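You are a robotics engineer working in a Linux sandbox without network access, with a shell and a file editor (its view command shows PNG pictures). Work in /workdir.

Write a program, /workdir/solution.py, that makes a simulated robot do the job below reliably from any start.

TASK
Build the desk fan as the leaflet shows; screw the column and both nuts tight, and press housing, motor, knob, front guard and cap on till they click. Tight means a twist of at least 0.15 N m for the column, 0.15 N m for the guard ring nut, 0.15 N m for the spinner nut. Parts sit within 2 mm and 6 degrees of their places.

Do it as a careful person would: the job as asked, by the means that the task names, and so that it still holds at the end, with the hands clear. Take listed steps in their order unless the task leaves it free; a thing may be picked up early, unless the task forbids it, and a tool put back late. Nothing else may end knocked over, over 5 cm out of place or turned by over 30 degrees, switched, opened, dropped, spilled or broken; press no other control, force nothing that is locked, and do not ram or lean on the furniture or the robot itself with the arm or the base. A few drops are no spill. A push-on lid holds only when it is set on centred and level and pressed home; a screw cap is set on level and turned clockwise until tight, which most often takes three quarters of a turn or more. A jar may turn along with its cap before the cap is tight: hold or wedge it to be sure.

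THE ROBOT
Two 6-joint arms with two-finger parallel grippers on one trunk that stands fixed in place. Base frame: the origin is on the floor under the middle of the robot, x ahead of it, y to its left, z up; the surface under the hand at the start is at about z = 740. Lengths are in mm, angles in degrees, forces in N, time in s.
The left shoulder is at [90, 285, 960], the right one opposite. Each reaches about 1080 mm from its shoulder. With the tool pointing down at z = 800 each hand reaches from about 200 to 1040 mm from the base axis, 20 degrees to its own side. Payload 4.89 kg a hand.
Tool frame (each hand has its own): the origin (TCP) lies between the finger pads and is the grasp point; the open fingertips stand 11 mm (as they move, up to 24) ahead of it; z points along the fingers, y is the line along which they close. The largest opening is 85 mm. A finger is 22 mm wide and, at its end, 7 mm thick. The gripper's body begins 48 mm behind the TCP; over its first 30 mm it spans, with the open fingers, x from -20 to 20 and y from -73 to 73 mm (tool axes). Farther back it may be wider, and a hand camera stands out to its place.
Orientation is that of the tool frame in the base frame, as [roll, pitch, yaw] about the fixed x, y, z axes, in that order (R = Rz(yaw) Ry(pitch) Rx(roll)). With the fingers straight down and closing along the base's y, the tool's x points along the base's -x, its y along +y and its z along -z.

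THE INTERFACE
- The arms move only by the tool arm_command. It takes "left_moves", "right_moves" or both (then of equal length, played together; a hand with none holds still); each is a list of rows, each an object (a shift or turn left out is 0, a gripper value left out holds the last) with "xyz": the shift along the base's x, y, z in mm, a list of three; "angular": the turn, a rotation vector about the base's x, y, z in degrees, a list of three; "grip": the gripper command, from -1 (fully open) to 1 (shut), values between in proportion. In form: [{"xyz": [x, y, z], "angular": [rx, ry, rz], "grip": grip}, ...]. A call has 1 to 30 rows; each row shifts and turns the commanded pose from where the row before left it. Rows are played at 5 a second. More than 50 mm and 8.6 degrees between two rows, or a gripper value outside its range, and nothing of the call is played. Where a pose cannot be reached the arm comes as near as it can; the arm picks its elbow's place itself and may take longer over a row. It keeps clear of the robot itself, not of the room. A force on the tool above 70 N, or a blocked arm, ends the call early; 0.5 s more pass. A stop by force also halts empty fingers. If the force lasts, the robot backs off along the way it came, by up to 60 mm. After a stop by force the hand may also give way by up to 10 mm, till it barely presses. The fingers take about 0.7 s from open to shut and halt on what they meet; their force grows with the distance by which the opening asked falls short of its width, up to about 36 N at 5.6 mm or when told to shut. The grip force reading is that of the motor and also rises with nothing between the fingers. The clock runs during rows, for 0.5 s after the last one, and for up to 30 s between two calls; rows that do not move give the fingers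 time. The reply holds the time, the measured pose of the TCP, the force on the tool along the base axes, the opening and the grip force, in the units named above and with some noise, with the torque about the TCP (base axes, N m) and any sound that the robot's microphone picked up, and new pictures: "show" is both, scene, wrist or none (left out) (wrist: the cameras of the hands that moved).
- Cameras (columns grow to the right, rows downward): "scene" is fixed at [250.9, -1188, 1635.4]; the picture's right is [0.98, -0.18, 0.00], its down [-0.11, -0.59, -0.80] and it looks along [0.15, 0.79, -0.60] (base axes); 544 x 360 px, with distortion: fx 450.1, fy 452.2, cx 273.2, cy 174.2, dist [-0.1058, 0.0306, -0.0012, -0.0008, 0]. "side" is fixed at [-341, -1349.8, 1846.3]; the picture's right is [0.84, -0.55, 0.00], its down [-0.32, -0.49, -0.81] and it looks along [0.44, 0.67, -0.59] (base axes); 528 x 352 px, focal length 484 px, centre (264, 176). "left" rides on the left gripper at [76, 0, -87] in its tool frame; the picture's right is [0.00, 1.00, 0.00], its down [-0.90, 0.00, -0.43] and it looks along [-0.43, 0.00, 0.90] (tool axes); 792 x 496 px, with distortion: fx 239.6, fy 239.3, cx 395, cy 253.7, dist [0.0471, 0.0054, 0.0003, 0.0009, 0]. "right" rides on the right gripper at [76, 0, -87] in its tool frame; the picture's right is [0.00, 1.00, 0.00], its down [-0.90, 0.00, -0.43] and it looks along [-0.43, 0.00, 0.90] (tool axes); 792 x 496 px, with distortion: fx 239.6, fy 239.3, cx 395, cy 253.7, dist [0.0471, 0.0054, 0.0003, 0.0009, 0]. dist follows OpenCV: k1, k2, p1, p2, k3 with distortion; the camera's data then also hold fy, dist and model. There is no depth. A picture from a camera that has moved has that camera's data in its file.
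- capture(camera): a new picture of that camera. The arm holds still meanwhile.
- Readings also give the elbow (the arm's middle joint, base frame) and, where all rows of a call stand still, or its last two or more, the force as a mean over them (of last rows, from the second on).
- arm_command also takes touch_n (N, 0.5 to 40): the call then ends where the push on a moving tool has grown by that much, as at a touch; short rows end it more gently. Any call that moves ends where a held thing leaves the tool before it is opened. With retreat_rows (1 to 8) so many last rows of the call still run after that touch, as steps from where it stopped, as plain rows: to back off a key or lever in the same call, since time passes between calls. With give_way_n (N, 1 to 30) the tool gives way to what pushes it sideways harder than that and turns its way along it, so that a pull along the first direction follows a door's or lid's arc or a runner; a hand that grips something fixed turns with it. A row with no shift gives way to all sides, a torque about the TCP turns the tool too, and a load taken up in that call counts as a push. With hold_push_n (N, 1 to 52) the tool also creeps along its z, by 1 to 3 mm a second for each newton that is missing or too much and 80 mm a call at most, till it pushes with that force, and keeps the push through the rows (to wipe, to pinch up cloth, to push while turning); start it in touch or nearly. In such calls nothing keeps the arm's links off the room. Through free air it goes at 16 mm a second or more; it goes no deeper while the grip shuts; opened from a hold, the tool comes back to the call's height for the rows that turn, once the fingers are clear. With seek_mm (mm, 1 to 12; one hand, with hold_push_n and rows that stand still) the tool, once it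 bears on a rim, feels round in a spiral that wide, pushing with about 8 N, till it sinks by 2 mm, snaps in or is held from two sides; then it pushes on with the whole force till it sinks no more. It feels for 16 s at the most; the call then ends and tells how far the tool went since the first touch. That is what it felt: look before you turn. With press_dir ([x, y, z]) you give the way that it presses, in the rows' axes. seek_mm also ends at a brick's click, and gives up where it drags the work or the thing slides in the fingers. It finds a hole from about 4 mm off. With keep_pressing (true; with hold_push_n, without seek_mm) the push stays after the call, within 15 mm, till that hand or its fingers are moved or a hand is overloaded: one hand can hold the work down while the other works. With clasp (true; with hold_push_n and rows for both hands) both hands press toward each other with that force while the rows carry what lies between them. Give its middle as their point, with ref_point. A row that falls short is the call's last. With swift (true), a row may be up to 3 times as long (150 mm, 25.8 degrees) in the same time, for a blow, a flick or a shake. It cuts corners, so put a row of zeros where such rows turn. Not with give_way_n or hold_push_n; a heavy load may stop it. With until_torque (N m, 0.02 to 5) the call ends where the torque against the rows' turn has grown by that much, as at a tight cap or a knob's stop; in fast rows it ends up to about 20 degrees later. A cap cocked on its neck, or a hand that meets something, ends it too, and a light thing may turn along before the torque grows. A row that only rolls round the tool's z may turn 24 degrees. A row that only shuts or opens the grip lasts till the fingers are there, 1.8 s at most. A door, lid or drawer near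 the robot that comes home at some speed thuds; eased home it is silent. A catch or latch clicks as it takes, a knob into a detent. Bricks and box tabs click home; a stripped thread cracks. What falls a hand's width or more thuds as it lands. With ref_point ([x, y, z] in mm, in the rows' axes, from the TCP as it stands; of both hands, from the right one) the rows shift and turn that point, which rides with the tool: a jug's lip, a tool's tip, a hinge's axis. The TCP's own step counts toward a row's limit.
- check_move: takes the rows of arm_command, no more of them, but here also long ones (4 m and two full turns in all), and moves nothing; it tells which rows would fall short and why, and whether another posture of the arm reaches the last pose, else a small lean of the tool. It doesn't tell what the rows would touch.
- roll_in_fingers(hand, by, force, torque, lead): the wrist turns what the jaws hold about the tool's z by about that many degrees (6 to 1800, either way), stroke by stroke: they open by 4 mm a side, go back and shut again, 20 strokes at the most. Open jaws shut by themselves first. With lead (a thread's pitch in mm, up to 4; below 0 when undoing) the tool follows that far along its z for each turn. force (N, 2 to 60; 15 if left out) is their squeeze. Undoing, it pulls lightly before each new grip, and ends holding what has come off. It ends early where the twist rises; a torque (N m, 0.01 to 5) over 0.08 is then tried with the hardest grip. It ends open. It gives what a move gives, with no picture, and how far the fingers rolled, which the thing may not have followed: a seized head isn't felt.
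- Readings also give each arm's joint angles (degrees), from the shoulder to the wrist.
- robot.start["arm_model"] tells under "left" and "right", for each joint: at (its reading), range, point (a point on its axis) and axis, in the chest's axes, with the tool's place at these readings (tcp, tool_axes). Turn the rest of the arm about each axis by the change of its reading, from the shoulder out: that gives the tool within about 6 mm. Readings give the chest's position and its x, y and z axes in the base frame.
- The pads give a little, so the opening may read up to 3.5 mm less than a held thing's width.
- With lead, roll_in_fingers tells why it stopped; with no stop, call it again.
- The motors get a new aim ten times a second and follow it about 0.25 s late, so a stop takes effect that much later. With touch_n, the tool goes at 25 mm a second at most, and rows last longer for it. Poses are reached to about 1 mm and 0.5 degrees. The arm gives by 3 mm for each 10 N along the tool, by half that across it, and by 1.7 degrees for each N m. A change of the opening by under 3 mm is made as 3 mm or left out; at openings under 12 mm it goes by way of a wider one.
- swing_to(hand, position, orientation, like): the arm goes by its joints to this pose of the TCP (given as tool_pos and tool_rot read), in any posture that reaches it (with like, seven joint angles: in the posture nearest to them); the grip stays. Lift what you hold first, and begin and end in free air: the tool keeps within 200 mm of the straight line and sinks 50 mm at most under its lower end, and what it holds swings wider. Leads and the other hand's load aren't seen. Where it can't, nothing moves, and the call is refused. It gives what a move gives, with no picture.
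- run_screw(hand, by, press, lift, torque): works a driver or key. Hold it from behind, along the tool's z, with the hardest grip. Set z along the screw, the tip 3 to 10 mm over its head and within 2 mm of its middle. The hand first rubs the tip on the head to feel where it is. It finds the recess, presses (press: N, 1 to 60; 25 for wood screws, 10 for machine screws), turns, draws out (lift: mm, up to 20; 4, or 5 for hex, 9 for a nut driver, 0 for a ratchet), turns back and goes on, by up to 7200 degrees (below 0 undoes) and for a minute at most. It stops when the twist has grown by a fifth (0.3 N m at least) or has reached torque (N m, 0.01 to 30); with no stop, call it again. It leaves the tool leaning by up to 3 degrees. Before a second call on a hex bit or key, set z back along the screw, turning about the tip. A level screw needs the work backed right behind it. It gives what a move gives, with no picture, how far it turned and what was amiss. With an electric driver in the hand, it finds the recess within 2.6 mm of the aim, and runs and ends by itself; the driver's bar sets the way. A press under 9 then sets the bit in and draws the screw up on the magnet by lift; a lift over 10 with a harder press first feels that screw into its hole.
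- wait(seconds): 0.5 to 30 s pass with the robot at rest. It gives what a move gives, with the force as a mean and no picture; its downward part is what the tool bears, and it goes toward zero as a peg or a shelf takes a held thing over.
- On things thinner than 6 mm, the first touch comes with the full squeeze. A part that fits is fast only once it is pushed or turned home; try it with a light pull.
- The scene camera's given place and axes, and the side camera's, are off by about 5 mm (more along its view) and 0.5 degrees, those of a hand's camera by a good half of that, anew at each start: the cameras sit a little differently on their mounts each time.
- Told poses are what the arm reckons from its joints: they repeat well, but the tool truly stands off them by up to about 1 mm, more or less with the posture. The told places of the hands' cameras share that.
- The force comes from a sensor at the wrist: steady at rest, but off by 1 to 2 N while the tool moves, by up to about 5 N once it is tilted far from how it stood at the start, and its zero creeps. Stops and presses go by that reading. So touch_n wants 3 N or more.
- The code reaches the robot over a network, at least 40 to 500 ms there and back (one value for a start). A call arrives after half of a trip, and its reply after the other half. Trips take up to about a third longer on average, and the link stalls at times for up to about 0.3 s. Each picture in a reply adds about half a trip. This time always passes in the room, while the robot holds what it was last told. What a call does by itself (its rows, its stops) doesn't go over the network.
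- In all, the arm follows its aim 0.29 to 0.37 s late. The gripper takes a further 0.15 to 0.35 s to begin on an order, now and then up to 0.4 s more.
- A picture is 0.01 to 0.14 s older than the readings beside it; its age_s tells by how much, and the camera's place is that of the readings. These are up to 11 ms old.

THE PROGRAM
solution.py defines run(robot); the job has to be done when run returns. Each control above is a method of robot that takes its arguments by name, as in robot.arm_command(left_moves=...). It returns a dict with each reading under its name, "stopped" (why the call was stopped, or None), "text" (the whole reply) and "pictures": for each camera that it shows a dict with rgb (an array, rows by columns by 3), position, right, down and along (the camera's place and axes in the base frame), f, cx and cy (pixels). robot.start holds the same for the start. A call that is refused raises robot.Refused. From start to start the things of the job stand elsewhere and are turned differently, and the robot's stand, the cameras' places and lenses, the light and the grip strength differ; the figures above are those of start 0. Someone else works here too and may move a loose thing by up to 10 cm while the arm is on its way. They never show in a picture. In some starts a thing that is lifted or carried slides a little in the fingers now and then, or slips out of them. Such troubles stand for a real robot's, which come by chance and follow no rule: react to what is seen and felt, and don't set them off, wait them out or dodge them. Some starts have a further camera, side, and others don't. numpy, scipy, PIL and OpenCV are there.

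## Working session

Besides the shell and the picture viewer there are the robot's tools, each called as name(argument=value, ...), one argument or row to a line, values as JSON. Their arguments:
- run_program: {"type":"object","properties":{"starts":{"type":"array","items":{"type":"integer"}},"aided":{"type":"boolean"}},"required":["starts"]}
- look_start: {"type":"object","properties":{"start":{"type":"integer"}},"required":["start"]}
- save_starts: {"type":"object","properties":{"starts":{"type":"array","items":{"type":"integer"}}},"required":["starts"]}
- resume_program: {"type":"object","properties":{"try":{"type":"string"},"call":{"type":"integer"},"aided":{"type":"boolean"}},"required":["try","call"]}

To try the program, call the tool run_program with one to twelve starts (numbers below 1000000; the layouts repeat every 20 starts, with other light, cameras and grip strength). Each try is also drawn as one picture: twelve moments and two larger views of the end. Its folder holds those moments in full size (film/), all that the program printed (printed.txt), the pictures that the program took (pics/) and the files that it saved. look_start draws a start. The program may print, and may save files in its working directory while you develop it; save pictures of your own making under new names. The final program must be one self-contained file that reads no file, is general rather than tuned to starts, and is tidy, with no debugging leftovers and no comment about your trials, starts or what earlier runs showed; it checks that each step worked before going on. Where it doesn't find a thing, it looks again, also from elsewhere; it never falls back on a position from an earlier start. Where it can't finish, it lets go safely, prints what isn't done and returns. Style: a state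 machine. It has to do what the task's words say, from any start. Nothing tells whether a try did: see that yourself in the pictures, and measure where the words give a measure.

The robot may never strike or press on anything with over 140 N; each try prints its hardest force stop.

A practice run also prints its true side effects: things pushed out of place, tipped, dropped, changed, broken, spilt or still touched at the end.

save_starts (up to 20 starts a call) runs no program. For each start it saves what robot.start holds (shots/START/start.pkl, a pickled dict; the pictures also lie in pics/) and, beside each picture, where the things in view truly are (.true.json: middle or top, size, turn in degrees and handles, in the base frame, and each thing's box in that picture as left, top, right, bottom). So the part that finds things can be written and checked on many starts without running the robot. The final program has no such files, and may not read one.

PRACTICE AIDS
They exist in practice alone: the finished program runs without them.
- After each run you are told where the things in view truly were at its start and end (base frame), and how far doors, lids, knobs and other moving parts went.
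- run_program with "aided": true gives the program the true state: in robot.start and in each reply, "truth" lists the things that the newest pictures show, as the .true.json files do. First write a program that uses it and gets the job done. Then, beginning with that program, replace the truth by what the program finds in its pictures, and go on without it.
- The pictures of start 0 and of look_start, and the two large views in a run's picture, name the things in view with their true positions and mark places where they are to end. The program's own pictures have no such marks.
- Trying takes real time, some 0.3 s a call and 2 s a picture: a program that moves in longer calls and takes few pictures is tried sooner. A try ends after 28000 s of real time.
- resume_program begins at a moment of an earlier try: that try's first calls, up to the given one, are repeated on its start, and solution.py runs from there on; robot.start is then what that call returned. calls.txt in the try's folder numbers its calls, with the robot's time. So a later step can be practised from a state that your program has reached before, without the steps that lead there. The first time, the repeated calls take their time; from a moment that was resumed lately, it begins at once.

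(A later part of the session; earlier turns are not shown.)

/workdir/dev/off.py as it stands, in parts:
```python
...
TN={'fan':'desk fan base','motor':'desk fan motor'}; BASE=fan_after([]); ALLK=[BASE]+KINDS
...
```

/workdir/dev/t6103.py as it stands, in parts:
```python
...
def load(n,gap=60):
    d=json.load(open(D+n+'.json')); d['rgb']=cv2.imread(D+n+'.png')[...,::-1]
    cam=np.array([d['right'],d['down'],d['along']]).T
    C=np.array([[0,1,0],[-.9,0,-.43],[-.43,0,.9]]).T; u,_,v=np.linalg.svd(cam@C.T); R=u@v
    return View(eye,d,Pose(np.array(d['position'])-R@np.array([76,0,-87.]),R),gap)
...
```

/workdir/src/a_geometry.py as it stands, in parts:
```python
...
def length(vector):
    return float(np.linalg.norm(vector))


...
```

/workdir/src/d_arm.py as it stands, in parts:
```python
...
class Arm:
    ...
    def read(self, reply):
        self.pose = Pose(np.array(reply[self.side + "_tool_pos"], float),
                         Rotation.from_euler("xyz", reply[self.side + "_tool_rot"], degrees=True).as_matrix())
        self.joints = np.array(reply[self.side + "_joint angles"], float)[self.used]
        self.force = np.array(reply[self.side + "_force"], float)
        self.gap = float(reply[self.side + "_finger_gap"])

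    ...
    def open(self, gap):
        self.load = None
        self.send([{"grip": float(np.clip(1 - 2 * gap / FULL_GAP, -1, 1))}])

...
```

```bash
cd /workdir && head -12 runs/080_start6103/printed.txt; grep -v "locate fan" runs/080_start6103/log.txt | cut -c1-260 | head -70; grep -h cover_twist runs/080_*/log.txt
```

```text
move_aside: the arm does not get to its place
recover: stopped in row 2 (left hand): the force on the tool passed its limit at 73 N (the readings are from after the stop); the commanded pose is now the measured one
recover: the arm does not get to its place
recover: stopped in row 2 (left hand): the force on the tool passed its limit at 74 N (the readings are from after the stop); the commanded pose is now the measured one
recover: the arm does not get to its place
recover: stopped in row 2 (left hand): the force on the tool passed its limit at 75 N (the readings are from after the stop); the commanded pose is now the measured one
recover: the arm does not get to its place
recover: stopped in row 2 (left hand): the force on the tool passed its limit at 75 N (the readings are from after the stop); the commanded pose is now the measured one
recover: the arm does not get to its place
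recover: stopped in row 2 (left hand): the force on the tool passed its limit at 71 N (the readings are from after the stop); the commanded pose is now the measured one
not fitted: ballast weight, ballast weight, speed switch, battery pack, base cover, speed knob, column, motor housing, motor, rear guard, guard ring nut, propeller, spinner nut, front guard, hub cap
[0] set_up c0 t0 real 0 
      c4 l 1x {} p[490.3, 272.4, 1066.0] r[180.0, 0.1, -180.0] F[0.4, 0.2, -0.6] T[-0.03, 0.05, -0.01] g85.1
      c18 r 1x {} p[429.8, -369.8, 1200.1] r[-180.0, 0.1, -180.0] F[0.5, 0.1, 0.2] T[-0.01, 0.08, 0.01] g85.1
    stock [('fan', 0, [548.0, 34.0], 0.35), ('weight', 0, [490.0, 220.0], 0.78), ('weight', 0, [634.0, 440.0], 0.76), ('switch', 0, [542.0, 236.0], 0.2), ('y pack', 0, [678.0, 324.0], 0.62), (' cover', 0, [722.0, 126.0], 0.29), ('d knob', 0, [766.0, -14.0], 0.
    mount right [-1.87, 2.07, -0.96, 0.06, 0.21, 0.04]
    mount left [-1.51, -0.82, 1.59, -0.06, 0.17, 0.12]
    stock [('fan', 0, [548.0, 34.0], 0.34), ('weight', 0, [492.0, 220.0], 0.81), ('weight', 0, [634.0, 440.0], 0.74), ('switch', 0, [542.0, 236.0], 0.2), ('y pack', 0, [678.0, 324.0], 0.65), (' cover', 0, [722.0, 126.0], 0.3), ('d knob', 0, [766.0, -14.0], 0.5
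[0] choose c57 t122 real 98 
[0] prepare c57 t122 real 103 
[0] inspect c57 t122 real 109 
      c58 l 1x {} p[520.7, 104.8, 902.4] r[-179.9, -0.1, -68.3] F[0.4, -0.3, -0.6] T[0.05, 0.06, -0.01] g60.5
    v025 locate hub cap ok at [699.8, 18.6] yaw -0.0 moved 1.4 sup 1.00 sight 1.00 col 1.00/0.00 err [0.8, 0.6, -0.5] tyaw -94.0 tilt 0 foot 740.0
[0] pick c60 t138 real 115 left hub cap tilt 0 aside ([662.0, 240.0, 740.0], 0)
      c62 l 5x {'touch_n': 5} p[700.3, 18.7, 765.7] r[-179.7, 0.2, -74.6] F[0.1, -0.1, -0.2] T[0.02, 0.02, 0.01] g60.5
      c63 l 1x {} p[700.1, 19.1, 765.7] r[-179.7, 0.2, -74.6] F[0.3, -0.5, -0.1] T[0.07, 0.05, 0.0] g44.0
[0] move_aside c63 t145 real 117 
  SETBACK the arm does not get to its place
[0] recover c68 t153 real 121 
      c72 l 2x {} p[664.2, 240.9, 782.1] r[-179.2, 0.0, -74.9] F[-1.4, -1.6, 4.6] T[0.12, -0.08, -0.01] g44.0 stops so far: 1, the hardest at 73 N stopped in row 2 (left hand): the force on the tool passed its limit at 73 N (the readings are from after the sto
  SETBACK stopped in row 2 (left hand): the force on the tool passed its limit at 73 N (the readings are from after the stop); the commanded pose is now the measured one
[0] recover c72 t159 real 125 
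      c74 l 2x {} p[663.7, 241.2, 782.0] r[-179.3, 0.0, -74.9] F[-0.8, 1.9, 12.8] T[0.27, -0.25, 0.0] g44.0 stops so far: 1, the hardest at 73 N
      c75 l 2x {} p[663.7, 241.1, 781.9] r[-179.4, 0.1, -74.8] F[-1.4, 3.7, 21.6] T[0.35, -0.43, 0.05] g44.0 stops so far: 1, the hardest at 73 N
      c76 l 2x {} p[663.7, 241.0, 781.8] r[-179.4, 0.1, -74.8] F[-0.6, 5.7, 31.7] T[0.54, -0.63, 0.24] g44.0 stops so far: 1, the hardest at 73 N
      c77 l 2x {} p[663.7, 241.0, 781.7] r[-179.3, 0.1, -74.8] F[-0.5, 6.8, 38.2] T[0.61, -0.73, 0.24] g44.0 stops so far: 1, the hardest at 73 N
      c78 l 2x {} p[663.7, 241.1, 781.8] r[-179.6, 0.0, -75.2] F[2.2, 7.3, 46.1] T[0.72, -0.96, 0.29] g44.0 stops so far: 1, the hardest at 73 N
  SETBACK the arm does not get to its place
[0] recover c78 t167 real 129 
      c80 l 2x {} p[663.5, 240.9, 781.7] r[-179.4, 0.2, -75.2] F[0.9, 8.0, 56.9] T[0.71, -1.12, -0.01] g44.0 stops so far: 1, the hardest at 73 N
      c81 l 2x {} p[663.6, 240.8, 781.8] r[-179.6, 0.0, -75.1] F[0.8, 9.2, 63.0] T[0.93, -1.23, -0.02] g44.0 stops so far: 1, the hardest at 73 N
      c82 l 2x {} p[663.8, 240.9, 782.2] r[-179.3, 0.0, -75.0] F[-0.9, -1.0, 4.5] T[0.03, -0.09, -0.02] g44.0 stops so far: 2, the hardest at 74 N stopped in row 2 (left hand): the force on the tool passed its limit at 74 N (the readings are from after the sto
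  SETBACK stopped in row 2 (left hand): the force on the tool passed its limit at 74 N (the readings are from after the stop); the commanded pose is now the measured one
[0] recover c82 t173 real 132 
      c84 l 2x {} p[663.9, 241.2, 782.0] r[-179.3, 0.1, -75.0] F[0.2, 0.2, 12.3] T[0.18, -0.31, 0.02] g44.0 stops so far: 2, the hardest at 74 N
      c85 l 2x {} p[663.9, 241.2, 781.8] r[-179.3, 0.0, -75.0] F[2.2, 2.5, 20.3] T[0.33, -0.5, 0.0] g44.0 stops so far: 2, the hardest at 74 N
      c86 l 2x {} p[663.9, 241.1, 781.7] r[-179.3, 0.1, -75.0] F[1.5, 3.9, 28.9] T[0.4, -0.67, -0.02] g44.0 stops so far: 2, the hardest at 74 N
      c87 l 2x {} p[664.0, 241.0, 781.8] r[-179.6, 0.2, -74.9] F[3.0, 6.4, 37.0] T[0.4, -0.9, -0.01] g44.0 stops so far: 2, the hardest at 74 N
      c88 l 2x {} p[664.0, 240.8, 781.4] r[-179.2, 0.1, -74.8] F[5.1, 8.5, 44.7] T[0.56, -1.0, 0.0] g44.0 stops so far: 2, the hardest at 74 N
  SETBACK the arm does not get to its place
[0] recover c88 t182 real 137 
      c90 l 2x {} p[663.9, 240.6, 781.5] r[-179.4, 0.0, -74.7] F[5.9, 6.9, 52.8] T[0.69, -1.14, 0.17] g44.0 stops so far: 2, the hardest at 74 N
      c91 l 2x {} p[663.7, 240.6, 781.4] r[-179.5, 0.1, -75.0] F[7.3, 9.4, 60.9] T[0.76, -1.31, 0.32] g44.0 stops so far: 2, the hardest at 74 N
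      c92 l 2x {} p[663.6, 240.5, 781.4] r[-179.5, 0.0, -75.1] F[8.8, 7.9, 66.9] T[0.84, -1.44, 0.16] g44.0 stops so far: 2, the hardest at 74 N
      c93 l 2x {} p[663.8, 240.8, 782.3] r[-179.6, 0.0, -75.2] F[-3.9, -0.8, 13.1] T[0.08, -0.3, 0.0] g44.0 stops so far: 3, the hardest at 75 N stopped in row 2 (left hand): the force on the tool passed its limit at 75 N (the readings are from after the stop)
  SETBACK stopped in row 2 (left hand): the force on the tool passed its limit at 75 N (the readings are from after the stop); the commanded pose is now the measured one
[0] recover c93 t189 real 140 
      c95 l 2x {} p[664.2, 241.2, 781.9] r[-179.2, 0.0, -75.0] F[0.2, 1.3, 13.0] T[0.14, -0.31, 0.06] g44.0 stops so far: 3, the hardest at 75 N
      c96 l 2x {} p[664.2, 241.1, 781.9] r[-179.4, 0.2, -74.9] F[2.8, 3.4, 21.3] T[0.27, -0.47, 0.0] g44.0 stops so far: 3, the hardest at 75 N
      c97 l 2x {} p[664.3, 241.1, 781.6] r[-179.2, 0.1, -74.9] F[4.5, 5.5, 28.9] T[0.4, -0.64, 0.0] g44.0 stops so far: 3, the hardest at 75 N
      c98 l 2x {} p[664.2, 241.1, 781.6] r[-179.3, 0.0, -74.9] F[6.2, 7.6, 37.1] T[0.57, -0.82, 0.17] g44.0 stops so far: 3, the hardest at 75 N
      c99 l 2x {} p[664.3, 241.0, 781.7] r[-179.7, 0.1, -75.0] F[7.8, 10.0, 45.3] T[0.62, -1.06, 0.18] g44.0 stops so far: 3, the hardest at 75 N
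  SETBACK the arm does not get to its place
[0] recover c99 t197 real 145 
      c101 l 2x {} p[663.8, 240.5, 781.6] r[-179.2, 0.1, -75.1] F[11.1, 9.4, 52.4] T[0.67, -1.16, 0.11] g44.0 stops so far: 3, the hardest at 75 N
      c102 l 2x {} p[663.8, 240.4, 781.6] r[-179.5, 0.0, -75.0] F[11.4, 8.6, 60.6] T[0.76, -1.39, -0.04] g44.0 stops so far: 3, the hardest at 75 N
      c103 l 2x {} p[663.7, 240.3, 781.6] r[-179.5, 0.0, -74.9] F[11.3, 9.5, 67.0] T[0.83, -1.5, -0.04] g44.0 stops so far: 3, the hardest at 75 N
      c104 l 2x {} p[663.4, 240.5, 782.2] r[-179.3, 0.0, -75.0] F[-2.2, -0.4, 7.6] T[0.0, -0.09, -0.01] g44.0 stops so far: 4, the hardest at 75 N stopped in row 2 (left hand): the force on the tool passed its limit at 75 N (the readings are from after the sto
  SETBACK stopped in row 2 (left hand): the force on the tool passed its limit at 75 N (the readings are from after the stop); the commanded pose is now the measured one
[0] recover c104 t204 real 149 
      c106 l 2x {} p[664.1, 240.6, 782.2] r[-179.5, -0.1, -74.9] F[0.4, 1.3, 13.1] T[0.16, -0.28, -0.01] g44.0 stops so far: 4, the hardest at 75 N
      c107 l 2x {} p[663.9, 240.4, 781.9] r[-179.0, 0.1, -74.9] F[1.3, -0.2, 21.3] T[0.15, -0.47, 0.0] g44.0 stops so far: 4, the hardest at 75 N
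      c108 l 2x {} p[664.0, 240.7, 782.0] r[-179.5, 0.0, -75.2] F[4.3, 0.3, 29.2] T[0.29, -0.7, 0.05] g44.0 stops so far: 4, the hardest at 75 N
      c109 l 2x {} p[663.9, 240.6, 781.9] r[-179.3, 0.0, -75.3] F[2.7, 1.3, 39.6] T[0.36, -0.88, -0.05] g44.0 stops so far: 4, the hardest at 75 N
      c110 l 2x {} p[663.9, 240.5, 781.9] r[-179.5, 0.0, -75.0] F[4.6, 3.4, 47.8] T[0.5, -1.08, -0.18] g44.0 stops so far: 4, the hardest at 75 N
  SETBACK the arm does not get to its place
[0] recover c110 t212 real 154 
      c112 l 2x {} p[663.5, 240.4, 781.6] r[-179.6, -0.1, -74.9] F[5.0, 1.8, 55.3] T[0.66, -1.24, -0.04] g44.0 stops so far: 4, the hardest at 75 N
      c113 l 2x {} p[663.4, 240.4, 781.5] r[-179.3, 0.0, -74.9] F[5.3, 1.0, 63.8] T[0.54, -1.39, -0.04] g44.0 stops so far: 4, the hardest at 75 N
      c114 l 2x {} p[663.5, 240.5, 782.0] r[-179.5, 0.1, -74.9] F[-1.3, -0.7, 6.4] T[0.04, -0.03, -0.01] g44.0 stops so far: 5, the hardest at 75 N stopped in row 2 (left hand): the force on the tool passed its limit at 71 N (the readings are from after the st
  SETBACK stopped in row 2 (left hand): the force on the tool passed its limit at 71 N (the readings are from after the stop); the commanded pose is now the measured one
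    cover_twist 3.0 [('base cover', -93.0, 0), ('desk fan base', -95.0, 0), ('speed switch', -5.0, 0)]
    cover_twist 7.25 [('base cover', -84.0, 0), ('desk fan base', -91.0, 0), ('speed switch', -91.0, 7)]
    cover_twist 0.5 [('base cover', -91.0, 0), ('desk fan base', -91.0, 0), ('speed switch', -91.0, 0)]
    cover_twist 3.25 [('base cover', -128.0, 0), ('desk fan base', -130.0, 0), ('speed switch', -130.0, 0)]
    cover_twist 12.0 [('base cover', 9.0, 0), ('desk fan base', -3.0, 0), ('speed switch', -3.0, 15)]
    cover_twist 7.0 [('base cover', -86.0, 0), ('desk fan base', -93.0, 0), ('speed switch', -2.0, 6)]
    cover_twist 2.0 [('base cover', -92.0, 0), ('desk fan base', -93.0, 0), ('speed switch', -2.0, 0)]
    cover_twist 4.25 [('base cover', -43.0, 0), ('desk fan base', -47.0, 0), ('speed switch', -47.0, 1)]
    cover_twist 7.25 [('base cover', -40.0, 0), ('desk fan base', -47.0, 0), ('speed switch', -47.0, 7)]
    cover_twist 0.0 [('base cover', -48.0, 0), ('desk fan base', -47.0, 0), ('speed switch', -47.0, 0)]
    cover_twist 5.75 [('base cover', 165.0, 0), ('desk fan base', 159.0, 0), ('speed switch', 69.0, 4)]
    cover_twist 0.25 [('base cover', 159.0, 0), ('desk fan base', 159.0, 0), ('speed switch', 69.0, 0)]
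```

View /workdir/runs/080_start6103/film.png

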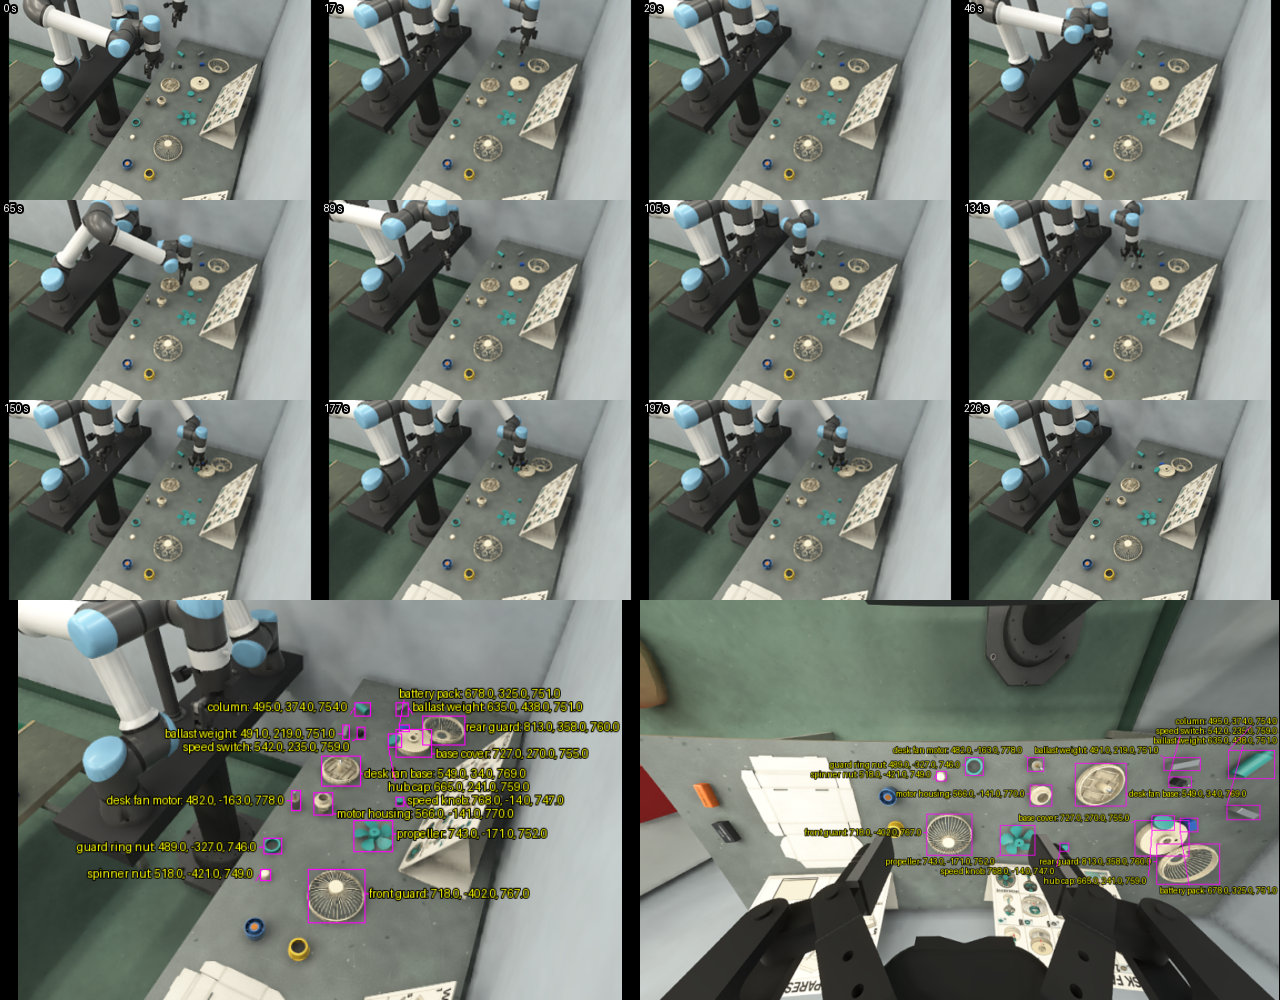

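```bash
cd /workdir && python3 - <<'E'
import json
for n in (12,18,22,23,24,25):
    d=json.load(open(f'runs/080_start6103/v{n:03d}.json')); t=d['truth']
    print(n,[(k,t[k][0]['centre'],t[k][0]['seen']) for k in ('base cover','hub cap','rear guard') if k in t])
E
sed -n 56,75p runs/080_start6103/calls.txt; cat src/d_arm.py | sed -n 48,215p
```

```text
12 [('base cover', [724.0, 126.0, 755.0], 12), ('hub cap', [699.0, 18.0, 747.0], 12), ('rear guard', [795.0, 337.0, 760.0], 12)]
18 [('base cover', [724.0, 126.0, 755.0], 18), ('hub cap', [699.0, 18.0, 747.0], 18), ('rear guard', [795.0, 337.0, 760.0], 18)]
22 [('base cover', [724.0, 126.0, 755.0], 22), ('hub cap', [699.0, 18.0, 747.0], 22), ('rear guard', [795.0, 337.0, 760.0], 22)]
23 [('base cover', [724.0, 126.0, 755.0], 23), ('hub cap', [699.0, 18.0, 747.0], 23), ('rear guard', [795.0, 337.0, 760.0], 23)]
24 [('base cover', [724.0, 126.0, 755.0], 24), ('hub cap', [699.0, 18.0, 747.0], 24), ('rear guard', [795.0, 337.0, 760.0], 24)]
25 [('base cover', [683.0, 209.0, 755.0], 25), ('hub cap', [699.0, 18.0, 747.0], 25), ('rear guard', [795.0, 337.0, 760.0], 25)]
56 120.7 s arm_command
57 121.7 s arm_command
58 134.4 s arm_command
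59 136.7 s arm_command
60 137.7 s arm_command
61 140.7 s arm_command
62 142.5 s arm_command
63 144.8 s arm_command
64 148.0 s arm_command
65 149.3 s arm_command
66 150.5 s arm_command
67 151.7 s arm_command
68 153.0 s arm_command
69 155.1 s wait
70 156.5 s arm_command
71 157.7 s arm_command
72 158.8 s arm_command
73 160.9 s wait
74 162.3 s arm_command
75 163.6 s arm_command
    return np.concatenate([points, np.broadcast_to(balls[:, 3:], points.shape[:-1] + (1,))], -1)


class Arm:
    """One arm: its readings, its kinematics, and its moves."""

    def __init__(self, robot, side):
        self.robot, self.side, self.eye = robot, side, Eye()
        self.load, self.clicked = None, False
        self.trail = []         # the poses through which it has come since it was parked
        model = robot.start["arm_model"][side]
        chest = Pose(np.array(robot.start["chest position"], float), np.array(robot.start["chest axes"], float).T)
        self.used = [k for k, (low, high) in enumerate(model["range"]) if high > low]
        self.zero, self.range, points, axes = (np.array(model[k], float)[self.used]
                                               for k in ("at", "range", "point", "axis"))
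        self.points, self.axes = chest.place(points), axes @ chest.axes.T
        self.axes /= np.linalg.norm(self.axes, axis=1, keepdims=True)
        self.home = chest @ Pose(np.array(model["tcp"], float), np.array(model["tool_axes"], float).T)
        self.read(robot.start)
        self.outward = np.sign(self.points[0][1])
        self.park = fingers_down((430, 370 * self.outward, 1200), 0)
        self.parked = self.solve(self.park, spare=-1)

    def read(self, reply):
        self.pose = Pose(np.array(reply[self.side + "_tool_pos"], float),
                         Rotation.from_euler("xyz", reply[self.side + "_tool_rot"], degrees=True).as_matrix())
        self.joints = np.array(reply[self.side + "_joint angles"], float)[self.used]
        self.force = np.array(reply[self.side + "_force"], float)
        self.gap = float(reply[self.side + "_finger_gap"])

    # -- kinematics

    def chain(self, joints):
        """A point on each joint's axis, the axes, and the tool's pose."""
        at, axes, pivots, directions = np.zeros(3), np.eye(3), [], []
        for point, axis, change in zip(self.points, self.axes, joints - self.zero):
            pivots.append(at + axes @ point)
            directions.append(axes @ axis)
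            axes = axes @ turn(axis * change)
            at = pivots[-1] - axes @ point
        return np.array(pivots), np.array(directions), Pose(at, axes) @ self.home

    def solve(self, pose, near=None, spare=1.0):
        """Joint angles for a pose of the tool, or None; spare scales what is kept free of their ranges."""
        joints = (self.joints if near is None else near).copy()
        for _ in range(30):
            pivots, axes, tool = self.chain(joints)
            miss = np.r_[pose.at - tool.at, 200 * np.radians(rotation_vector(pose.axes @ tool.axes.T))]
            if length(miss) < 0.2:
                joints[5] = wrap(joints[5])
                inside = ((joints > self.range[:, 0] + spare * np.array([4, 4, 10, 4, 4, 8]))
                          & (joints < self.range[:, 1] - spare * np.array([6, 6, 6, 6, 6, 8])))
                return joints if inside.all() and length(pivots[4] - pivots[1]) > 160 + 15 * spare else None
            rates = np.c_[np.cross(axes, tool.at - pivots), 200 * axes]
            change = np.degrees(np.linalg.solve(rates @ rates.T + 25 * np.eye(6), rates @ miss))
            joints += change * min(1, 25 / np.abs(change[:5]).max())
        return None

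    def postures(self, poses, near=None, spare=1.0):
        """Joint angles for poses that follow each other, or None."""
        found = []
        for pose in poses:
            joints = self.solve(pose, found[-1] if found else near, spare)
            if joints is None or (found and abs(joints[5] - found[-1][5]) > 180):
                return None
            found.append(joints)
        return found

    def link_balls(self, joints):
        """Balls (x, y, z, radius) that cover the arm up to the wrist, and the tool's pose."""
        pivots, axes, tool = self.chain(joints)
        elbow = pivots[2] + axes[1] * ((pivots[1] - pivots[2]) @ axes[1])
        wrist = pivots[4] + axes[4] * ((pivots[5] - pivots[4]) @ axes[4])
        links = [(pivots[1], elbow, 7, 65), (pivots[2], pivots[3], 8, 60), (pivots[4], wrist, 3, 62)]
        return np.vstack([np.c_[np.linspace(a, b, count), np.full(count, radius)]
                          for a, b, count, radius in links]), tool

    def all_balls(self, joints):
        """The same with the hand's body."""
        links, tool = self.link_balls(joints)
        hand = hand_at(tool, FULL_GAP)
        return np.vstack([links, hand[hand[:, 3] > 20]])

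    # -- moves

    def send(self, rows, **options):
        """Plays rows. Gives the last reply; a stop that the options do not ask for is a setback."""
        for first in range(0, len(rows), 30):
            last = first + 30 >= len(rows)
            extras = {key: value for key, value in options.items() if last or key != "show"}
            reply = self.robot.arm_command(**{self.side + "_moves": rows[first:first + 30]}, **extras)
            self.read(reply)
            self.clicked |= "snap" in reply["text"]
            if reply["stopped"]:
                break
        stopped = reply["stopped"] or ""
        if self.load and ("left the tool" in stopped or self.gap < max(self.load.width - 5, 1)):
            name, self.load = self.load.kind.name, None
            raise Setback(f"the {name} slipped out of the fingers")
        if stopped and ("blocked" in stopped or not options.keys() & {"touch_n", "until_torque", "seek_mm"}):
            raise Setback(stopped)
        return reply

    def rows_through(self, poses, step, swing):
        """Rows that lead straight from pose to pose, by at most step and swing each."""
        rows = []
        for start, end in zip([self.pose, *poses], poses):
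            shift, spin = end.at - start.at, rotation_vector(end.axes @ start.axes.T)
            count = int(np.ceil(max(length(shift) / step, length(spin) / swing) - 1e-4))
            rows += [{"xyz": (shift / count).tolist(), "angular": (spin / count).tolist()} for _ in range(count)]
        return rows or [{}]

    def follow(self, poses, step=45.0, **options):
        return self.send(self.rows_through(poses, step, 8.4), **options)

    def can_follow(self, poses):
        """Whether the robot lets the arm pass; that is in doubt only near its body."""
        if min(pose.at[0] for pose in poses) > 380:
            return True
        rows = self.rows_through(poses[:2] + poses[2:-3:len(poses) // 25 + 1] + poses[-3:], 1000, 180)
        return "robot's body" not in self.robot.check_move(**{self.side + "_moves": rows})["text"]

    def feel(self, poses, step, force):
        """Moves through the poses till the tool meets something; gives whether it did."""
        return bool(self.follow(poses, step, touch_n=force)["stopped"])

    def settle(self, pose, within=0.35):
        """Takes out what a move has left between the tool and the pose."""
        for _ in range(4):
            miss = pose.at - self.pose.at
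            spin = rotation_vector(pose.axes @ self.pose.axes.T)
            if length(miss[:2]) < within and abs(miss[2]) < 3 * within and length(spin) < within:
                return
            if length(miss) > 25 or length(spin) > 6:
                break
            self.send([{"xyz": miss.tolist(), "angular": spin.tolist()}, {}])
        if length(pose.at - self.pose.at) > 2 + within:
            raise Setback("the arm does not get to its place")

    def open(self, gap):
        self.load = None
        self.send([{"grip": float(np.clip(1 - 2 * gap / FULL_GAP, -1, 1))}])

    def shut_on(self, load):
        self.send([{"grip": 1.0}])
        if not load.width - 4 < self.gap < load.width + 3:
            self.open(max(self.gap, load.width) + 8)
            raise Setback(f"the fingers did not close on the {load.kind.name}")
        self.load = load

    def unload(self):
        """Rises till the tool no longer presses."""
        for _ in range(5):
            if self.force[2] < 2:
                return
            self.send([{"xyz": [0, 0, self.force[2] / 3.2]}, {}, {}])

    def look(self):
        picture = self.send([{}], show="wrist")["pictures"][self.side]
        return View(self.eye, picture, self.pose, self.gap, self.load and replace(self.load))
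```

```bash
cd /workdir && sed -n 78,400p src/e_plan.py
```

```text
class Bench:
    """What is known to be where, and the ways of the arms between it all."""

    def __init__(self, arms):
        self.arms, self.room, self.fan, self.loose = arms, None, None, []
        self.suspects = []      # a lost part wherever it may be on the fan
        self.shunned = []       # poses of the tool at which a grasp has failed

    def things(self, without=()):
        known = [self.fan, *self.loose, *self.suspects, *(self.room.strangers if self.room else [])]
        return [thing for thing in known if thing is not None and thing not in without]

    def fan_for(self, kind):
        """The fan as it is when a part of this kind has its turn."""
        return Thing(fan_after(STEPS[:KINDS.index(kind)]), self.fan.pose)

    # -- clearance

    def clearance(self, balls, without=(), table=True):
        """For each set of balls its least distance from the table, the room and the things."""
        points, radii = balls[..., :3], balls[..., 3]
        least = points[..., 2] - TABLE if table else np.full(radii.shape, 100.0)
        if self.room:
            least = np.minimum(least, self.room.distance(points) - 8)
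        for thing in self.things(without):
            near = np.linalg.norm(points - thing.centre, axis=-1) < radii + thing.kind.girth + 30
            if near.any():
                least[near] = np.minimum(least[near], thing.distance(points[near]))
        return (least - radii).min(-1)

    def hand_clearance(self, tools, gap, load=None, without=()):
        return self.clearance(hand_at(row_of(tools), gap, load), without).min()

    def links_are_clear(self, arm, postures, margin):
        return self.clearance(np.vstack([arm.link_balls(joints)[0] for joints in postures])) > margin

    def arms_are_apart(self, arm, postures, parked=False):
        """Whether the arm keeps clear of the other one where that is now, or else where it parks."""
        other = next(other for other in self.arms if other is not arm)
        theirs = other.all_balls(other.parked if parked else other.joints)
        mine = np.vstack([arm.all_balls(joints) for joints in postures])
        gaps = np.linalg.norm(mine[:, None, :3] - theirs[:, :3], axis=-1) - mine[:, 3:] - theirs[:, 3]
        return gaps.min() > (25 if parked else 10)

    def can_reach(self, arm, tools):
        postures = arm.postures(tools)
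        return bool(postures) and self.links_are_clear(arm, postures, 6) and self.arms_are_apart(arm, postures, True)

    # -- ways

    def way_out(self, tool, gap, load=None, without=()):
        """The tool's pose, or one straight back from it or from the fan, above which all is free; or None."""
        if self.fan is None:
            return tool
        least = min(self.hand_clearance([tool], gap, load, without) - 1, 2)
        away = unit((tool.at - self.fan.middle) * (1, 1, 0)) + 0.15 * UP
        for distance, way in product((0, 30, 60, 100, 150), (-tool.axes[:, 2], away)):
            out = tool.shifted(distance * way)
            tools = [tool.shifted(part * way) for part in range(0, distance, 10)]
            tools += [out.raised(rise) for rise in range(0, 260, 12)]
            if self.hand_clearance(tools, gap, load, without) > least:
                return out
        return None

    def crossings(self, arm, start, end):
        """Ways from above one pose to above another, the best first.

        A load goes as low as is free and, where it can, between the things; an empty hand goes over them all.
        """
        first, last = (arm.solve(pose, spare=-1) for pose in (start, end))
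        if first is None or last is None:
            return
        shares = np.linspace(0, 1, 61)
        axes = np.array([arm.chain(first + share * (last - first))[2].axes for share in shares])
        axes[[0, -1]] = start.axes, end.axes
        balls = hand_at(Pose(np.zeros((len(shares), 3)), axes), arm.gap, arm.load)
        under = -(balls[..., 2] - balls[..., 3]).min(-1)
        span = (end.at - start.at) * (1, 1, 0)
        side = np.cross(UP, unit(span + (1e-3, 0, 0)))
        bends = [(0.5, 0), *product((0.1, 0.3, 0.5, 0.7, 0.9), (-200, -150, -110, -70, -35, 35, 70, 110, 150, 200))]
        paths, spans = [], []
        for along, aside in bends:
            corners = np.array([start.at, start.at + along * (end.at - start.at) + aside * side, end.at])
            stations = np.r_[0, np.cumsum(np.linalg.norm(np.diff(corners[:, :2], axis=0), axis=1) + 1e-3)]
            paths.append(np.transpose([np.interp(shares * stations[-1], stations, values) for values in corners.T]))
            spans.append(stations[-1])
        paths, spans = np.array(paths), np.array(spans)
        heights = np.maximum(TABLE + under + (12 if arm.load else 85),
                             Relief(self.room, self.things()).headroom(paths[..., :2], balls, 12))
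        heights[:, [0, -1]] = np.maximum(heights[:, [0, -1]], (start.at[2], end.at[2]) if arm.load else 0)
        heights = np.minimum(np.maximum.accumulate(heights, 1), np.maximum.accumulate(heights[:, ::-1], 1)[:, ::-1])
        costs = spans + heights.max(1)
        if arm.load:
            fall = np.minimum(heights - under - TABLE, 90) + 200 * ~self.room.holds(paths, 25)
            costs += spans * fall.mean(1) / 15
        order, pace = np.argsort(costs), 30 if arm.load else 42
        swing = max(np.abs(last - first)[5], length(rotation_vector(end.axes @ start.axes.T)))
        for rise, step, k in [*product((0, 50, 110, 180), (pace, 12), order[:3]),
                              *product((0, 110, 220), (12,), order[3::2])]:
            stops = np.linspace(0, len(shares) - 1, int(max(spans[k] / step, swing / 8)) + 2)
            stops = np.unique(stops.round().astype(int))
            level = np.maximum(heights[k], min(heights[k, 0], heights[k, -1]) + rise)
            level = maximum_filter1d(level, 2 * np.diff(stops).max() + 1)
            if not arm.load and step == pace:
                level = np.maximum(level, paths[k, :, 2])
            yield [Pose(np.r_[paths[k, stop, :2], level[stop]], axes[stop]) for stop in stops]

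    def route(self, arm, goal, into=()):
        """Poses that lead to the goal, or None; the last two come down on it, and may lead in between things."""
        start = self.way_out(arm.pose, arm.gap, arm.load) or arm.pose
        end = self.way_out(goal, arm.gap, arm.load, into) or goal

        def is_free(poses):
            postures = arm.postures(poses[1:], arm.joints, 0.2)
            return (postures and abs(postures[0][5] - arm.joints[5]) < 180 and self.links_are_clear(arm, postures, -4)
                    and self.hand_clearance(poses[1:-2], arm.gap, arm.load) > -4 and self.arms_are_apart(arm, postures))

        routes = filter(is_free, ([start, *crossing, end, goal] for crossing in self.crossings(arm, start, end)))
        return next(filter(arm.can_follow, chain(islice(routes, 3), islice(routes, 0, None, 5))), None)

    def free_turn(self, arm, way):
        """How far the wrist can turn about the upright tool: anticlockwise for way 1, else clockwise."""
        step = 10 * way * np.sign(arm.chain(arm.joints)[1][5] @ UP)
        for count in range(1, 36):
            if (abs(arm.joints[5] + count * step) > arm.range[5, 1] - 8
                    or self.hand_clearance([arm.pose.spun(10 * way * count)], arm.gap + 10, None, [self.fan]) < 5):
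                break
        return 10 * (count - 1)

    def outlooks(self, arm, spot, yaw, distance, slant=0.0, spread=180):
        """Poses from which the arm's camera sees the spot.

        At best the tool points down at this yaw, and the camera looks so far aslant toward the fingers.
        """
        sight = turn([0, -slant, 0]) @ UP
        yaws = yaw + np.array(sorted(range(-spread, spread + 1, 20), key=abs))
        for tilt, more in ((0, 0), (0, 35), (0, 80), (20, 20), (40, 30), (0, 150), (40, 110)):
            for angle, sign in product(yaws, (1, -1) if tilt else (1,)):
                axes = fingers_down(spot, angle, sign * tilt).axes
                pose = Pose(spot - axes @ (CAMERA_IN_TOOL + (distance + more) * sight), axes)
                if (axes[2] @ sight < -0.6 and self.hand_clearance([pose], arm.gap, arm.load) > 14
                        and self.can_reach(arm, [pose, pose.raised(20)]) and self.way_out(pose, arm.gap, arm.load)):
                    yield pose

    # -- grasps

    def openings(self, thing, on_part, width):
        """For poses of the tool on a thing: the opening to go there with, and a cost (endless where none is free)."""
        picks = thing.pose @ on_part
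        gaps, costs = np.zeros(len(picks.at)), np.full(len(picks.at), np.inf)
        shut = hand_at(picks, width)
        open_yet = (self.clearance(shut, [thing], False) > 1) & ((shut[..., 2] - shut[..., 3]).min(-1) > TABLE + 1.4)
        for extra in (16, 9):
            gap, chosen = min(width + extra, FULL_GAP), np.flatnonzero(open_yet)
            balls = np.concatenate([hand_at(backed_off(picks[chosen], back), gap) for back in (0, 12, 25, 45)], 1)
            free = self.clearance(balls, [thing], False)
            good = (free > 2) & ((thing.distance(balls[..., :3]) - balls[..., 3]).min(-1) > 1)
            gaps[chosen[good]], open_yet[chosen[good]] = gap, False
            costs[chosen[good]] = 2 * (16 - extra) + 3 * np.maximum(10 - free[good], 0)
        return gaps, costs

    def fitting_grasps(self, thing):
        on_part, width = fitting_grips(thing.kind), thing.kind.grip.width
        gaps, costs = self.openings(thing, on_part, width)
        return [Grasp(costs[k], Load(thing.kind, on_part[k].inverse(), width), gaps[k], thing.pose @ on_part[k])
                for k in np.flatnonzero(gaps)]

    def tidying_grasps(self, thing):
        """Grasps on a thing that lies anyhow, by which it can be set down as nearly upright as may be."""
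        kind, up, found = thing.kind, thing.pose.axes[2], []
        for width, way, contact in pinches(kind, up):
            if abs(way @ up) > 0.5:
                continue
            stances = stances_after(kind, way)
            for lean, facing in product((0, -14, 14, -27, 27, -38, 38, -45, 45, -52, 52), (1, -1)):
                approach = turn(lean * way) @ unit(way * (way @ up) - up)
                on_part, bite = pinching(width, facing * way, contact, approach)
                shut = hand_at(on_part, width)
                bite[(kind.distance(shut[..., :3]) - shut[..., 3]).min(-1) < -1.2] = 0
                ends = {}
                for number, (then_up, most) in enumerate(stances):
                    height = (shut[..., :3] @ then_up - shut[..., 3]).min(-1) - (kind.hull @ then_up).min()
                    tilt = angle_between(-approach, then_up)
                    if tilt < most:
                        cost = 200 * (1 - then_up[2]) + tilt ** 2 / 100
                        ends[number] = np.where((height > 1.4) & (bite > 3), cost, np.inf)
                if not ends:
                    continue
                gaps, costs = self.openings(thing, on_part, width)
                pads = on_part.at + (tip_ahead(width) - 7) * approach
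                costs += (angle_between(-approach, up) ** 2 / 100 + 60 * abs(way @ up) + 6 * np.maximum(8 - bite, 0)
                          + 0.5 * np.linalg.norm(pads - contact.mean(0), axis=1) + 30 * (width < 8))
                for number, then in ends.items():
                    k = np.argmin(costs + then)
                    if np.isfinite(costs[k] + then[k]):
                        found.append(Grasp(costs[k] + then[k], Load(kind, on_part[k].inverse(), width), gaps[k],
                                           thing.pose @ on_part[k], stances[number][0]))
        return found

    def reachable(self, grasps, thing, arms):
        """The grasps that one of the arms can make, each with its arm, the best first."""
        def cost(option):
            arm, grasp = option
            swing, *likeness = (length(rotation_vector(grasp.pick.axes @ pose.axes.T))
                                for pose in [arm.pose, *self.shunned])
            return grasp.cost + swing / 30 + 40 * arms.index(arm) + sum(3 * max(40 - angle, 0) for angle in likeness)

        arms = [arm for arm in arms if length((thing.middle - arm.points[0])[:2]) < 1150]
        for arm, grasp in sorted(product(arms, grasps), key=cost):
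            out = self.way_out(grasp.pick, grasp.load.width, grasp.load, [thing])
            if out and self.can_reach(arm, [backed_off(grasp.pick, 45), grasp.pick, out.raised(60)]):
                yield arm, grasp

    def seat_for(self, arm, load, step, near):
        """The tool's pose that puts the load into its seat, turned as little as need be from near."""
        seat = self.fan.pose @ step.seat(step.home)
        puts = [seat.spun(spin) @ load.held.inverse() for spin in range(0, 360, 360 if step.kind.period else 15)]
        wrist = arm.solve(near)

        def cost(put):
            cramped = max(3 - self.hand_clearance([put], load.width + 6), 0)
            joints = arm.solve(put)
            return np.inf if joints is None else 400 * round(cramped) + (0 if wrist is None else abs(joints - wrist)[5])

        for put in sorted(puts, key=cost):
            tools = [put.raised(8), put.raised(step.entry - step.home + 30)]
            if self.hand_clearance(tools, load.width + 10, None, [self.fan]) > 4 and self.can_reach(arm, tools):
                return put
        return None

    def spot_for(self, arm, load, up, near, without=()):
        """The load, this way up, on a free and handy place of the table near a pose of the tool; or None."""
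        rest, fan = load.kind.resting(up), self.fan_for(load.kind)
        spots = np.array(list(product(np.arange(40, 460, 20) + self.room.front, range(-480, 481, 20), [TABLE + 10])))
        free = np.min([self.room.distance(spots) - 50, spots[:, 0] - self.room.front - 10,
                       np.linalg.norm((spots - fan.middle)[:, :2], axis=1) - fan.kind.reach - 0.3 * fan.kind.height]
                      + [np.linalg.norm(spots[:, None, :2] - thing.hull()[:, :2], axis=-1).min(1)
                         for thing in self.things(without)], axis=0)
        free -= np.linalg.norm(rest.place(load.kind.hull)[:, :2], axis=1).max()
        reach = np.linalg.norm((spots - arm.points[0])[:, :2], axis=1)
        cost = np.linalg.norm(spots - near.at, axis=1) - 8 * np.minimum(free, 45)
        usable = np.flatnonzero((free > 14) & (reach > 380) & (reach < 760))
        handy = (k for k in usable[np.argsort(cost[usable])]
                 if self.can_reach(arm, [fingers_down(spots[k] + (0, y, 20), 0) for y in (-30, 30)]))
        wrist = arm.solve(near, spare=-1)
        for k in islice(handy, 0, 45, 3):
            options = []
            for yaw in range(0, 360, 20):
                pose = upright(*spots[k, :2], TABLE, yaw) @ rest
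                put = pose @ load.held.inverse()
                tools = [put.raised(8), backed_off(put, 50), put.raised(50)]
                top = np.degrees(np.arctan2(*pose.axes[1::-1, 2]))
                righting = (fingers_down(put.at, top + flip, tilt) for flip, tilt in ((0, 45), (180, -45)))
                can_right = (self.can_reach(arm, [tool, backed_off(tool, 50)]) for tool in righting)
                if (self.hand_clearance(tools, load.width + 14, None, without) > 6 and self.can_reach(arm, tools)
                        and (abs(up[2]) > 0.5 or any(can_right))):
                    options.append((0 if wrist is None else np.abs(arm.solve(tools[0]) - wrist).max(), yaw, pose))
            if options:
                return Thing(load.kind, min(options)[2])
        return None

    def fitting_plans(self, thing, step, arms):
        """Ways to get the standing part into the fan."""
        for arm, grasp in self.reachable(self.fitting_grasps(thing), thing, arms):
            put = self.seat_for(arm, grasp.load, step, grasp.pick)
            if put:
                yield Plan(arm, thing, grasp.load, grasp.gap, grasp.pick, put)

    def in_the_way(self, thing, step):
        """A loose part beside the fan but for which the standing part could be fitted, or None."""
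        seat, trial = self.fan.pose.place(step.seat(step.home).at), copy(self)
        near = [other for other in self.loose if other is not thing and other.distance(seat) < 90]
        for other in near and [None, *sorted(near, key=lambda other: other.distance(seat))]:
            trial.loose = [kept for kept in trial.loose if kept is not other]
            if any(trial.fitting_plans(thing, step, self.arms)):
                return other
        return None

    def soon_overhung(self, step):
        """A standing part of a later step that can be moved now, but not be fitted from beside the grown fan."""
        trial = copy(self)
        for other in self.loose:
            turn_of = KINDS.index(other.kind)
            if other.stands and other.kind is not step.kind and length(other.middle - self.fan.middle) < 170:
                trial.fan = self.fan_for(other.kind)
                trial.loose = [kept for kept in self.loose if KINDS.index(kept.kind) >= turn_of]
                if (not any(trial.fitting_plans(other, STEPS[turn_of], self.arms))
                        and any(self.plans(other, step, self.arms))):
                    return other
        return None

    def plans(self, thing, step, arms):
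        """Ways to get the part into the fan, or else to a better place or stance."""
        if thing.stands and thing.kind is step.kind:
            yield from self.fitting_plans(thing, step, arms)
        for arm, grasp in islice(self.reachable(self.tidying_grasps(thing), thing, arms), 8):
            aside = self.spot_for(arm, grasp.load, grasp.up, grasp.pick, [thing])
            if aside:
                yield Plan(arm, thing, grasp.load, grasp.gap, grasp.pick, aside.pose @ grasp.load.held.inverse(), aside)

    def drags(self, thing, arms):
        """Ways to draw a part toward free table with shut fingertips on its top: the arm, its pose, its shift."""
        hull = np.c_[thing.hull(), np.zeros(len(thing.kind.hull))]
        shifts = [shift for shift in (40 * turn_z(angle)[0] for angle in range(0, 360, 20))
                  if self.room.holds(thing.middle + shift, 20)]
        shifts.sort(key=lambda shift: -sum(min(self.clearance(hull + (*share * shift, 0), [thing], False), 25)
                                           for share in (0.3, 0.6, 1)))
        top = np.r_[thing.middle[:2], hull[:, 2].max()]
        for tilt, shift, arm, yaw in product((0, 25, -25, 45, -45), shifts[:4], arms, range(0, 360, 30)):
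            tool = fingers_down(top, yaw, tilt) @ upright(11 * np.sign(tilt), 0, -tip_ahead(0))
            tools = [tool.raised(20), tool, tool.shifted(shift), tool.shifted(shift).raised(20)]
            if (self.hand_clearance(tools, 0, None, [thing]) > 2 and self.can_reach(arm, tools)
                    and self.way_out(tools[0], 0)):
                yield arm, tool, shift

    def plans_in_seat(self, thing, seat, arms):
        """Ways to take hold of a part that sits in its seat but is not home."""
        for arm, grasp in self.reachable(self.fitting_grasps(thing), thing, arms):
            put = seat @ grasp.load.held.inverse()
            yield Plan(arm, thing, grasp.load, grasp.gap, grasp.pick, put, in_seat=True)
```

```bash
cd /workdir && cat > dev/mv.py <<'E'
from off import *
import re,collections
out=[]; nruns=0
for L in sorted(glob.glob('/workdir/runs/0[3-9]*/log.txt')):
    D=L[:-8]; fs=sorted(glob.glob(D+'/v[0-9][0-9][0-9].json'))
    if len(fs)<40: continue
    txt=open(L).read()
    if not txt.startswith('[0] set_up'): continue
    # which part is in hand between views
    last={}; ev=[]; picked={}
    cur=0
    for l in txt.split('\n'):
        q=re.match(r'\s+(?:v|case_|tile_)(\d+)',l)
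        if q: cur=int(q[1])
        q=re.match(r'\[\d+\] pick .*(?:left|right) (.*) tilt',l)
        if q: picked.setdefault(TN.get(q[1],q[1]),cur)
    ok=False
    for f in fs:
        d=json.load(open(f)); n=int(f[-8:-5]); t=d.get('truth') or {}
        for k,c in t.items():
            ok=True
            if len(c)>1 or k=='ballast weight' or c[0].get('seen',n)!=n: continue
            p=np.array(c[0]['centre'])
            if k in last and length((p-last[k][0])[:2])>12 and n<=picked.get(k,999) and (k=='desk fan base' or p[2]<800): ev.append((k[-8:],last[k][1],n,round(length((p-last[k][0])[:2]))))
            last[k]=(p,n)
    nruns+=ok
    ev=[e for e in ev if e[0]!='fan base' or e[3]>20]
    if ev and ok: print(D[-12:],ev[:5]); out.append((D,ev))
print(nruns,len(out)); pickle.dump(out,open('/tmp/mv.pkl','wb'))
E
cd dev && time python3 mv.py | cut -c1-170; grep -n "^STRANGER" -A3 ../src/b_parts.py; grep -n "def note_strangers" -A26 ../src/c_vision.py; grep -n "^class Relief" -A42 ../src/c_vision.py
```

```text
s/030_start4 [('fan base', 12, 13, 57)]
/031_start17 [('nt guard', 157, 158, 98)]
s/031_start7 [(' housing', 20, 21, 85)]
s/031_start8 [('eed knob', 45, 46, 16)]
/036_start24 [('se cover', 22, 23, 77)]
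/036_start27 [('fan base', 12, 13, 78)]
/036_start28 [('fan base', 12, 13, 94)]
/040_start36 [('ery pack', 25, 26, 78)]
/040_start38 [('ar guard', 29, 30, 50)]
/040_start39 [('ropeller', 99, 100, 63)]
/043_start41 [('ery pack', 25, 26, 67)]
/043_start47 [('nt guard', 187, 188, 15), ('nt guard', 580, 581, 12)]
048_start125 [('ar guard', 113, 114, 98)]
048_start150 [('fan base', 12, 13, 67)]
048_start157 [('se cover', 22, 23, 84)]
/060_start10 [('fan base', 12, 13, 96)]
s/060_start8 [('ropeller', 24, 25, 95)]
063_start308 [('d switch', 35, 36, 88)]
063_start315 [('se cover', 50, 51, 97)]
063_start319 [('ar guard', 38, 39, 67)]
074_start300 [('fan base', 12, 13, 95)]
074_start318 [('ar guard', 58, 59, 80)]
080_start404 [('se cover', 35, 36, 54)]
111 23
230:STRANGER = Kind("thing of another job", "yellow", [Block(0, 50, 32)], circle(25, 30), circle(15, 30), circle(35, 30))
231-
232-
233-@dataclass(frozen=True)
288:    def note_strangers(self, views):
289-        """Finds the other job's rolls and spools on this side of the table by their yellow."""
290-        chart = self.chart(views)
291-        yellow = chart.layer(TABLE + 28, "yellow") > 0.5
292-        _, _, stats, middles = cv2.connectedComponentsWithStats(yellow.astype(np.uint8))
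293-        spots = chart.grid[0, 0] + chart.cell * middles[1:][stats[1:, cv2.CC_STAT_AREA] > 12]
294-        self.strangers = [Thing(STRANGER, upright(*spot, TABLE)) for spot in spots if self.holds(spot)]
295-
296-    def chart(self, views):
297-        low, high = (self.front - 90, self.left - self.WIDTH - 40), (self.front + self.DEPTH, self.left + 30)
298-        return Map(views, low, high, 2.0)
299-
300-    def easel_distance(self, points):
301-        x, y, z = np.moveaxis(self.easel.local(points), -1, 0)
302-        return np.max([0.5 * z - 0.866 * x, np.abs(y) - self.EASEL_HALF, z - 268], axis=0)
303-
304-    @property
305-    def corner(self):
306-        """Behind and to the right of this point the other job has its easel."""
307-        return np.array([self.front + 425, self.left - self.WIDTH + 20, TABLE])
308-
309-    def distance(self, points):
310-        """Distance from the walls, the easel and the other job's corner."""
311-        x, y = points[..., 0], points[..., 1]
312-        return np.min([self.left - y, self.front + self.DEPTH - x, self.easel_distance(points),
313-                       np.maximum(self.corner[0] - x, y - self.corner[1])], axis=0)
314-
322:class Relief:
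323-    """The height of whatever stands on the table, cell by cell."""
324-
325-    CELL = 3.0
326-    CORNER = np.array([100.0, -950.0])
327-    SHAPE = (580, 390)
328-
329-    def __init__(self, room, things):
330-        self.heights = np.full(self.SHAPE, TABLE, np.float32)
331-        shapes = [(thing.pose.place(block.points()), block, thing.tilt)
332-                  for thing in things for block in thing.kind.blocks]
333-        if room:
334-            corners = [list(product((foot, 200), (-room.EASEL_HALF, room.EASEL_HALF), [min(1.73 * foot + 9, 268)]))
335-                       for foot in range(0, 160, 5)]
336-            shapes += [(room.easel.place(points), None, 0) for points in corners]
337-            shapes += [(room.corner + list(product((0, 300), (-500, 0), [400])), None, 0)]
338-        for points, block, tilt in sorted(shapes, key=lambda shape: shape[0][:, 2].max()):
339-            cells, top = self.cells(points), float(points[:, 2].max())
340-            if block and block.inner and tilt < 10:
341-                radius, width = (block.radius + block.inner) / 2 / self.CELL, (block.radius - block.inner) / self.CELL
342-                middle = cells.mean(0).round().astype(int).tolist()
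343-                cv2.circle(self.heights, middle, round(radius), top, max(round(width), 1))
344-            else:
345-                cv2.fillConvexPoly(self.heights, cv2.convexHull(cells), top)
346-
347-    def cells(self, points):
348-        cells = np.rint((points[..., :2] - self.CORNER) / self.CELL)
349-        return np.clip(cells, 0, np.array(self.SHAPE[::-1]) - 1).astype(np.int32)
350-
351-    def under(self, points, within=0.0):
352-        """The greatest height within a distance of each point."""
353-        size = 2 * round(within / self.CELL) + 1
354-        cells, disc = self.cells(points), cv2.getStructuringElement(cv2.MORPH_ELLIPSE, (size, size))
355-        return cv2.dilate(self.heights, disc)[cells[..., 1], cells[..., 0]]
356-
357-    def headroom(self, paths, balls, margin):
358-        """For each point of each path the least height at which the balls round that point pass over all."""
359-        sizes = 8 * np.ceil(balls[0, :, 3] / 8)
360-        return np.max([(self.under(paths[:, :, None] + balls[:, sizes == size, :2], size + margin)
361-                        - balls[:, sizes == size, 2] + balls[0, sizes == size, 3]).max(-1)
362-                       for size in np.unique(sizes)], axis=0) + margin
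363-
364-
real	0m9.083s
user	0m1.867s
sys	0m0.261s
```

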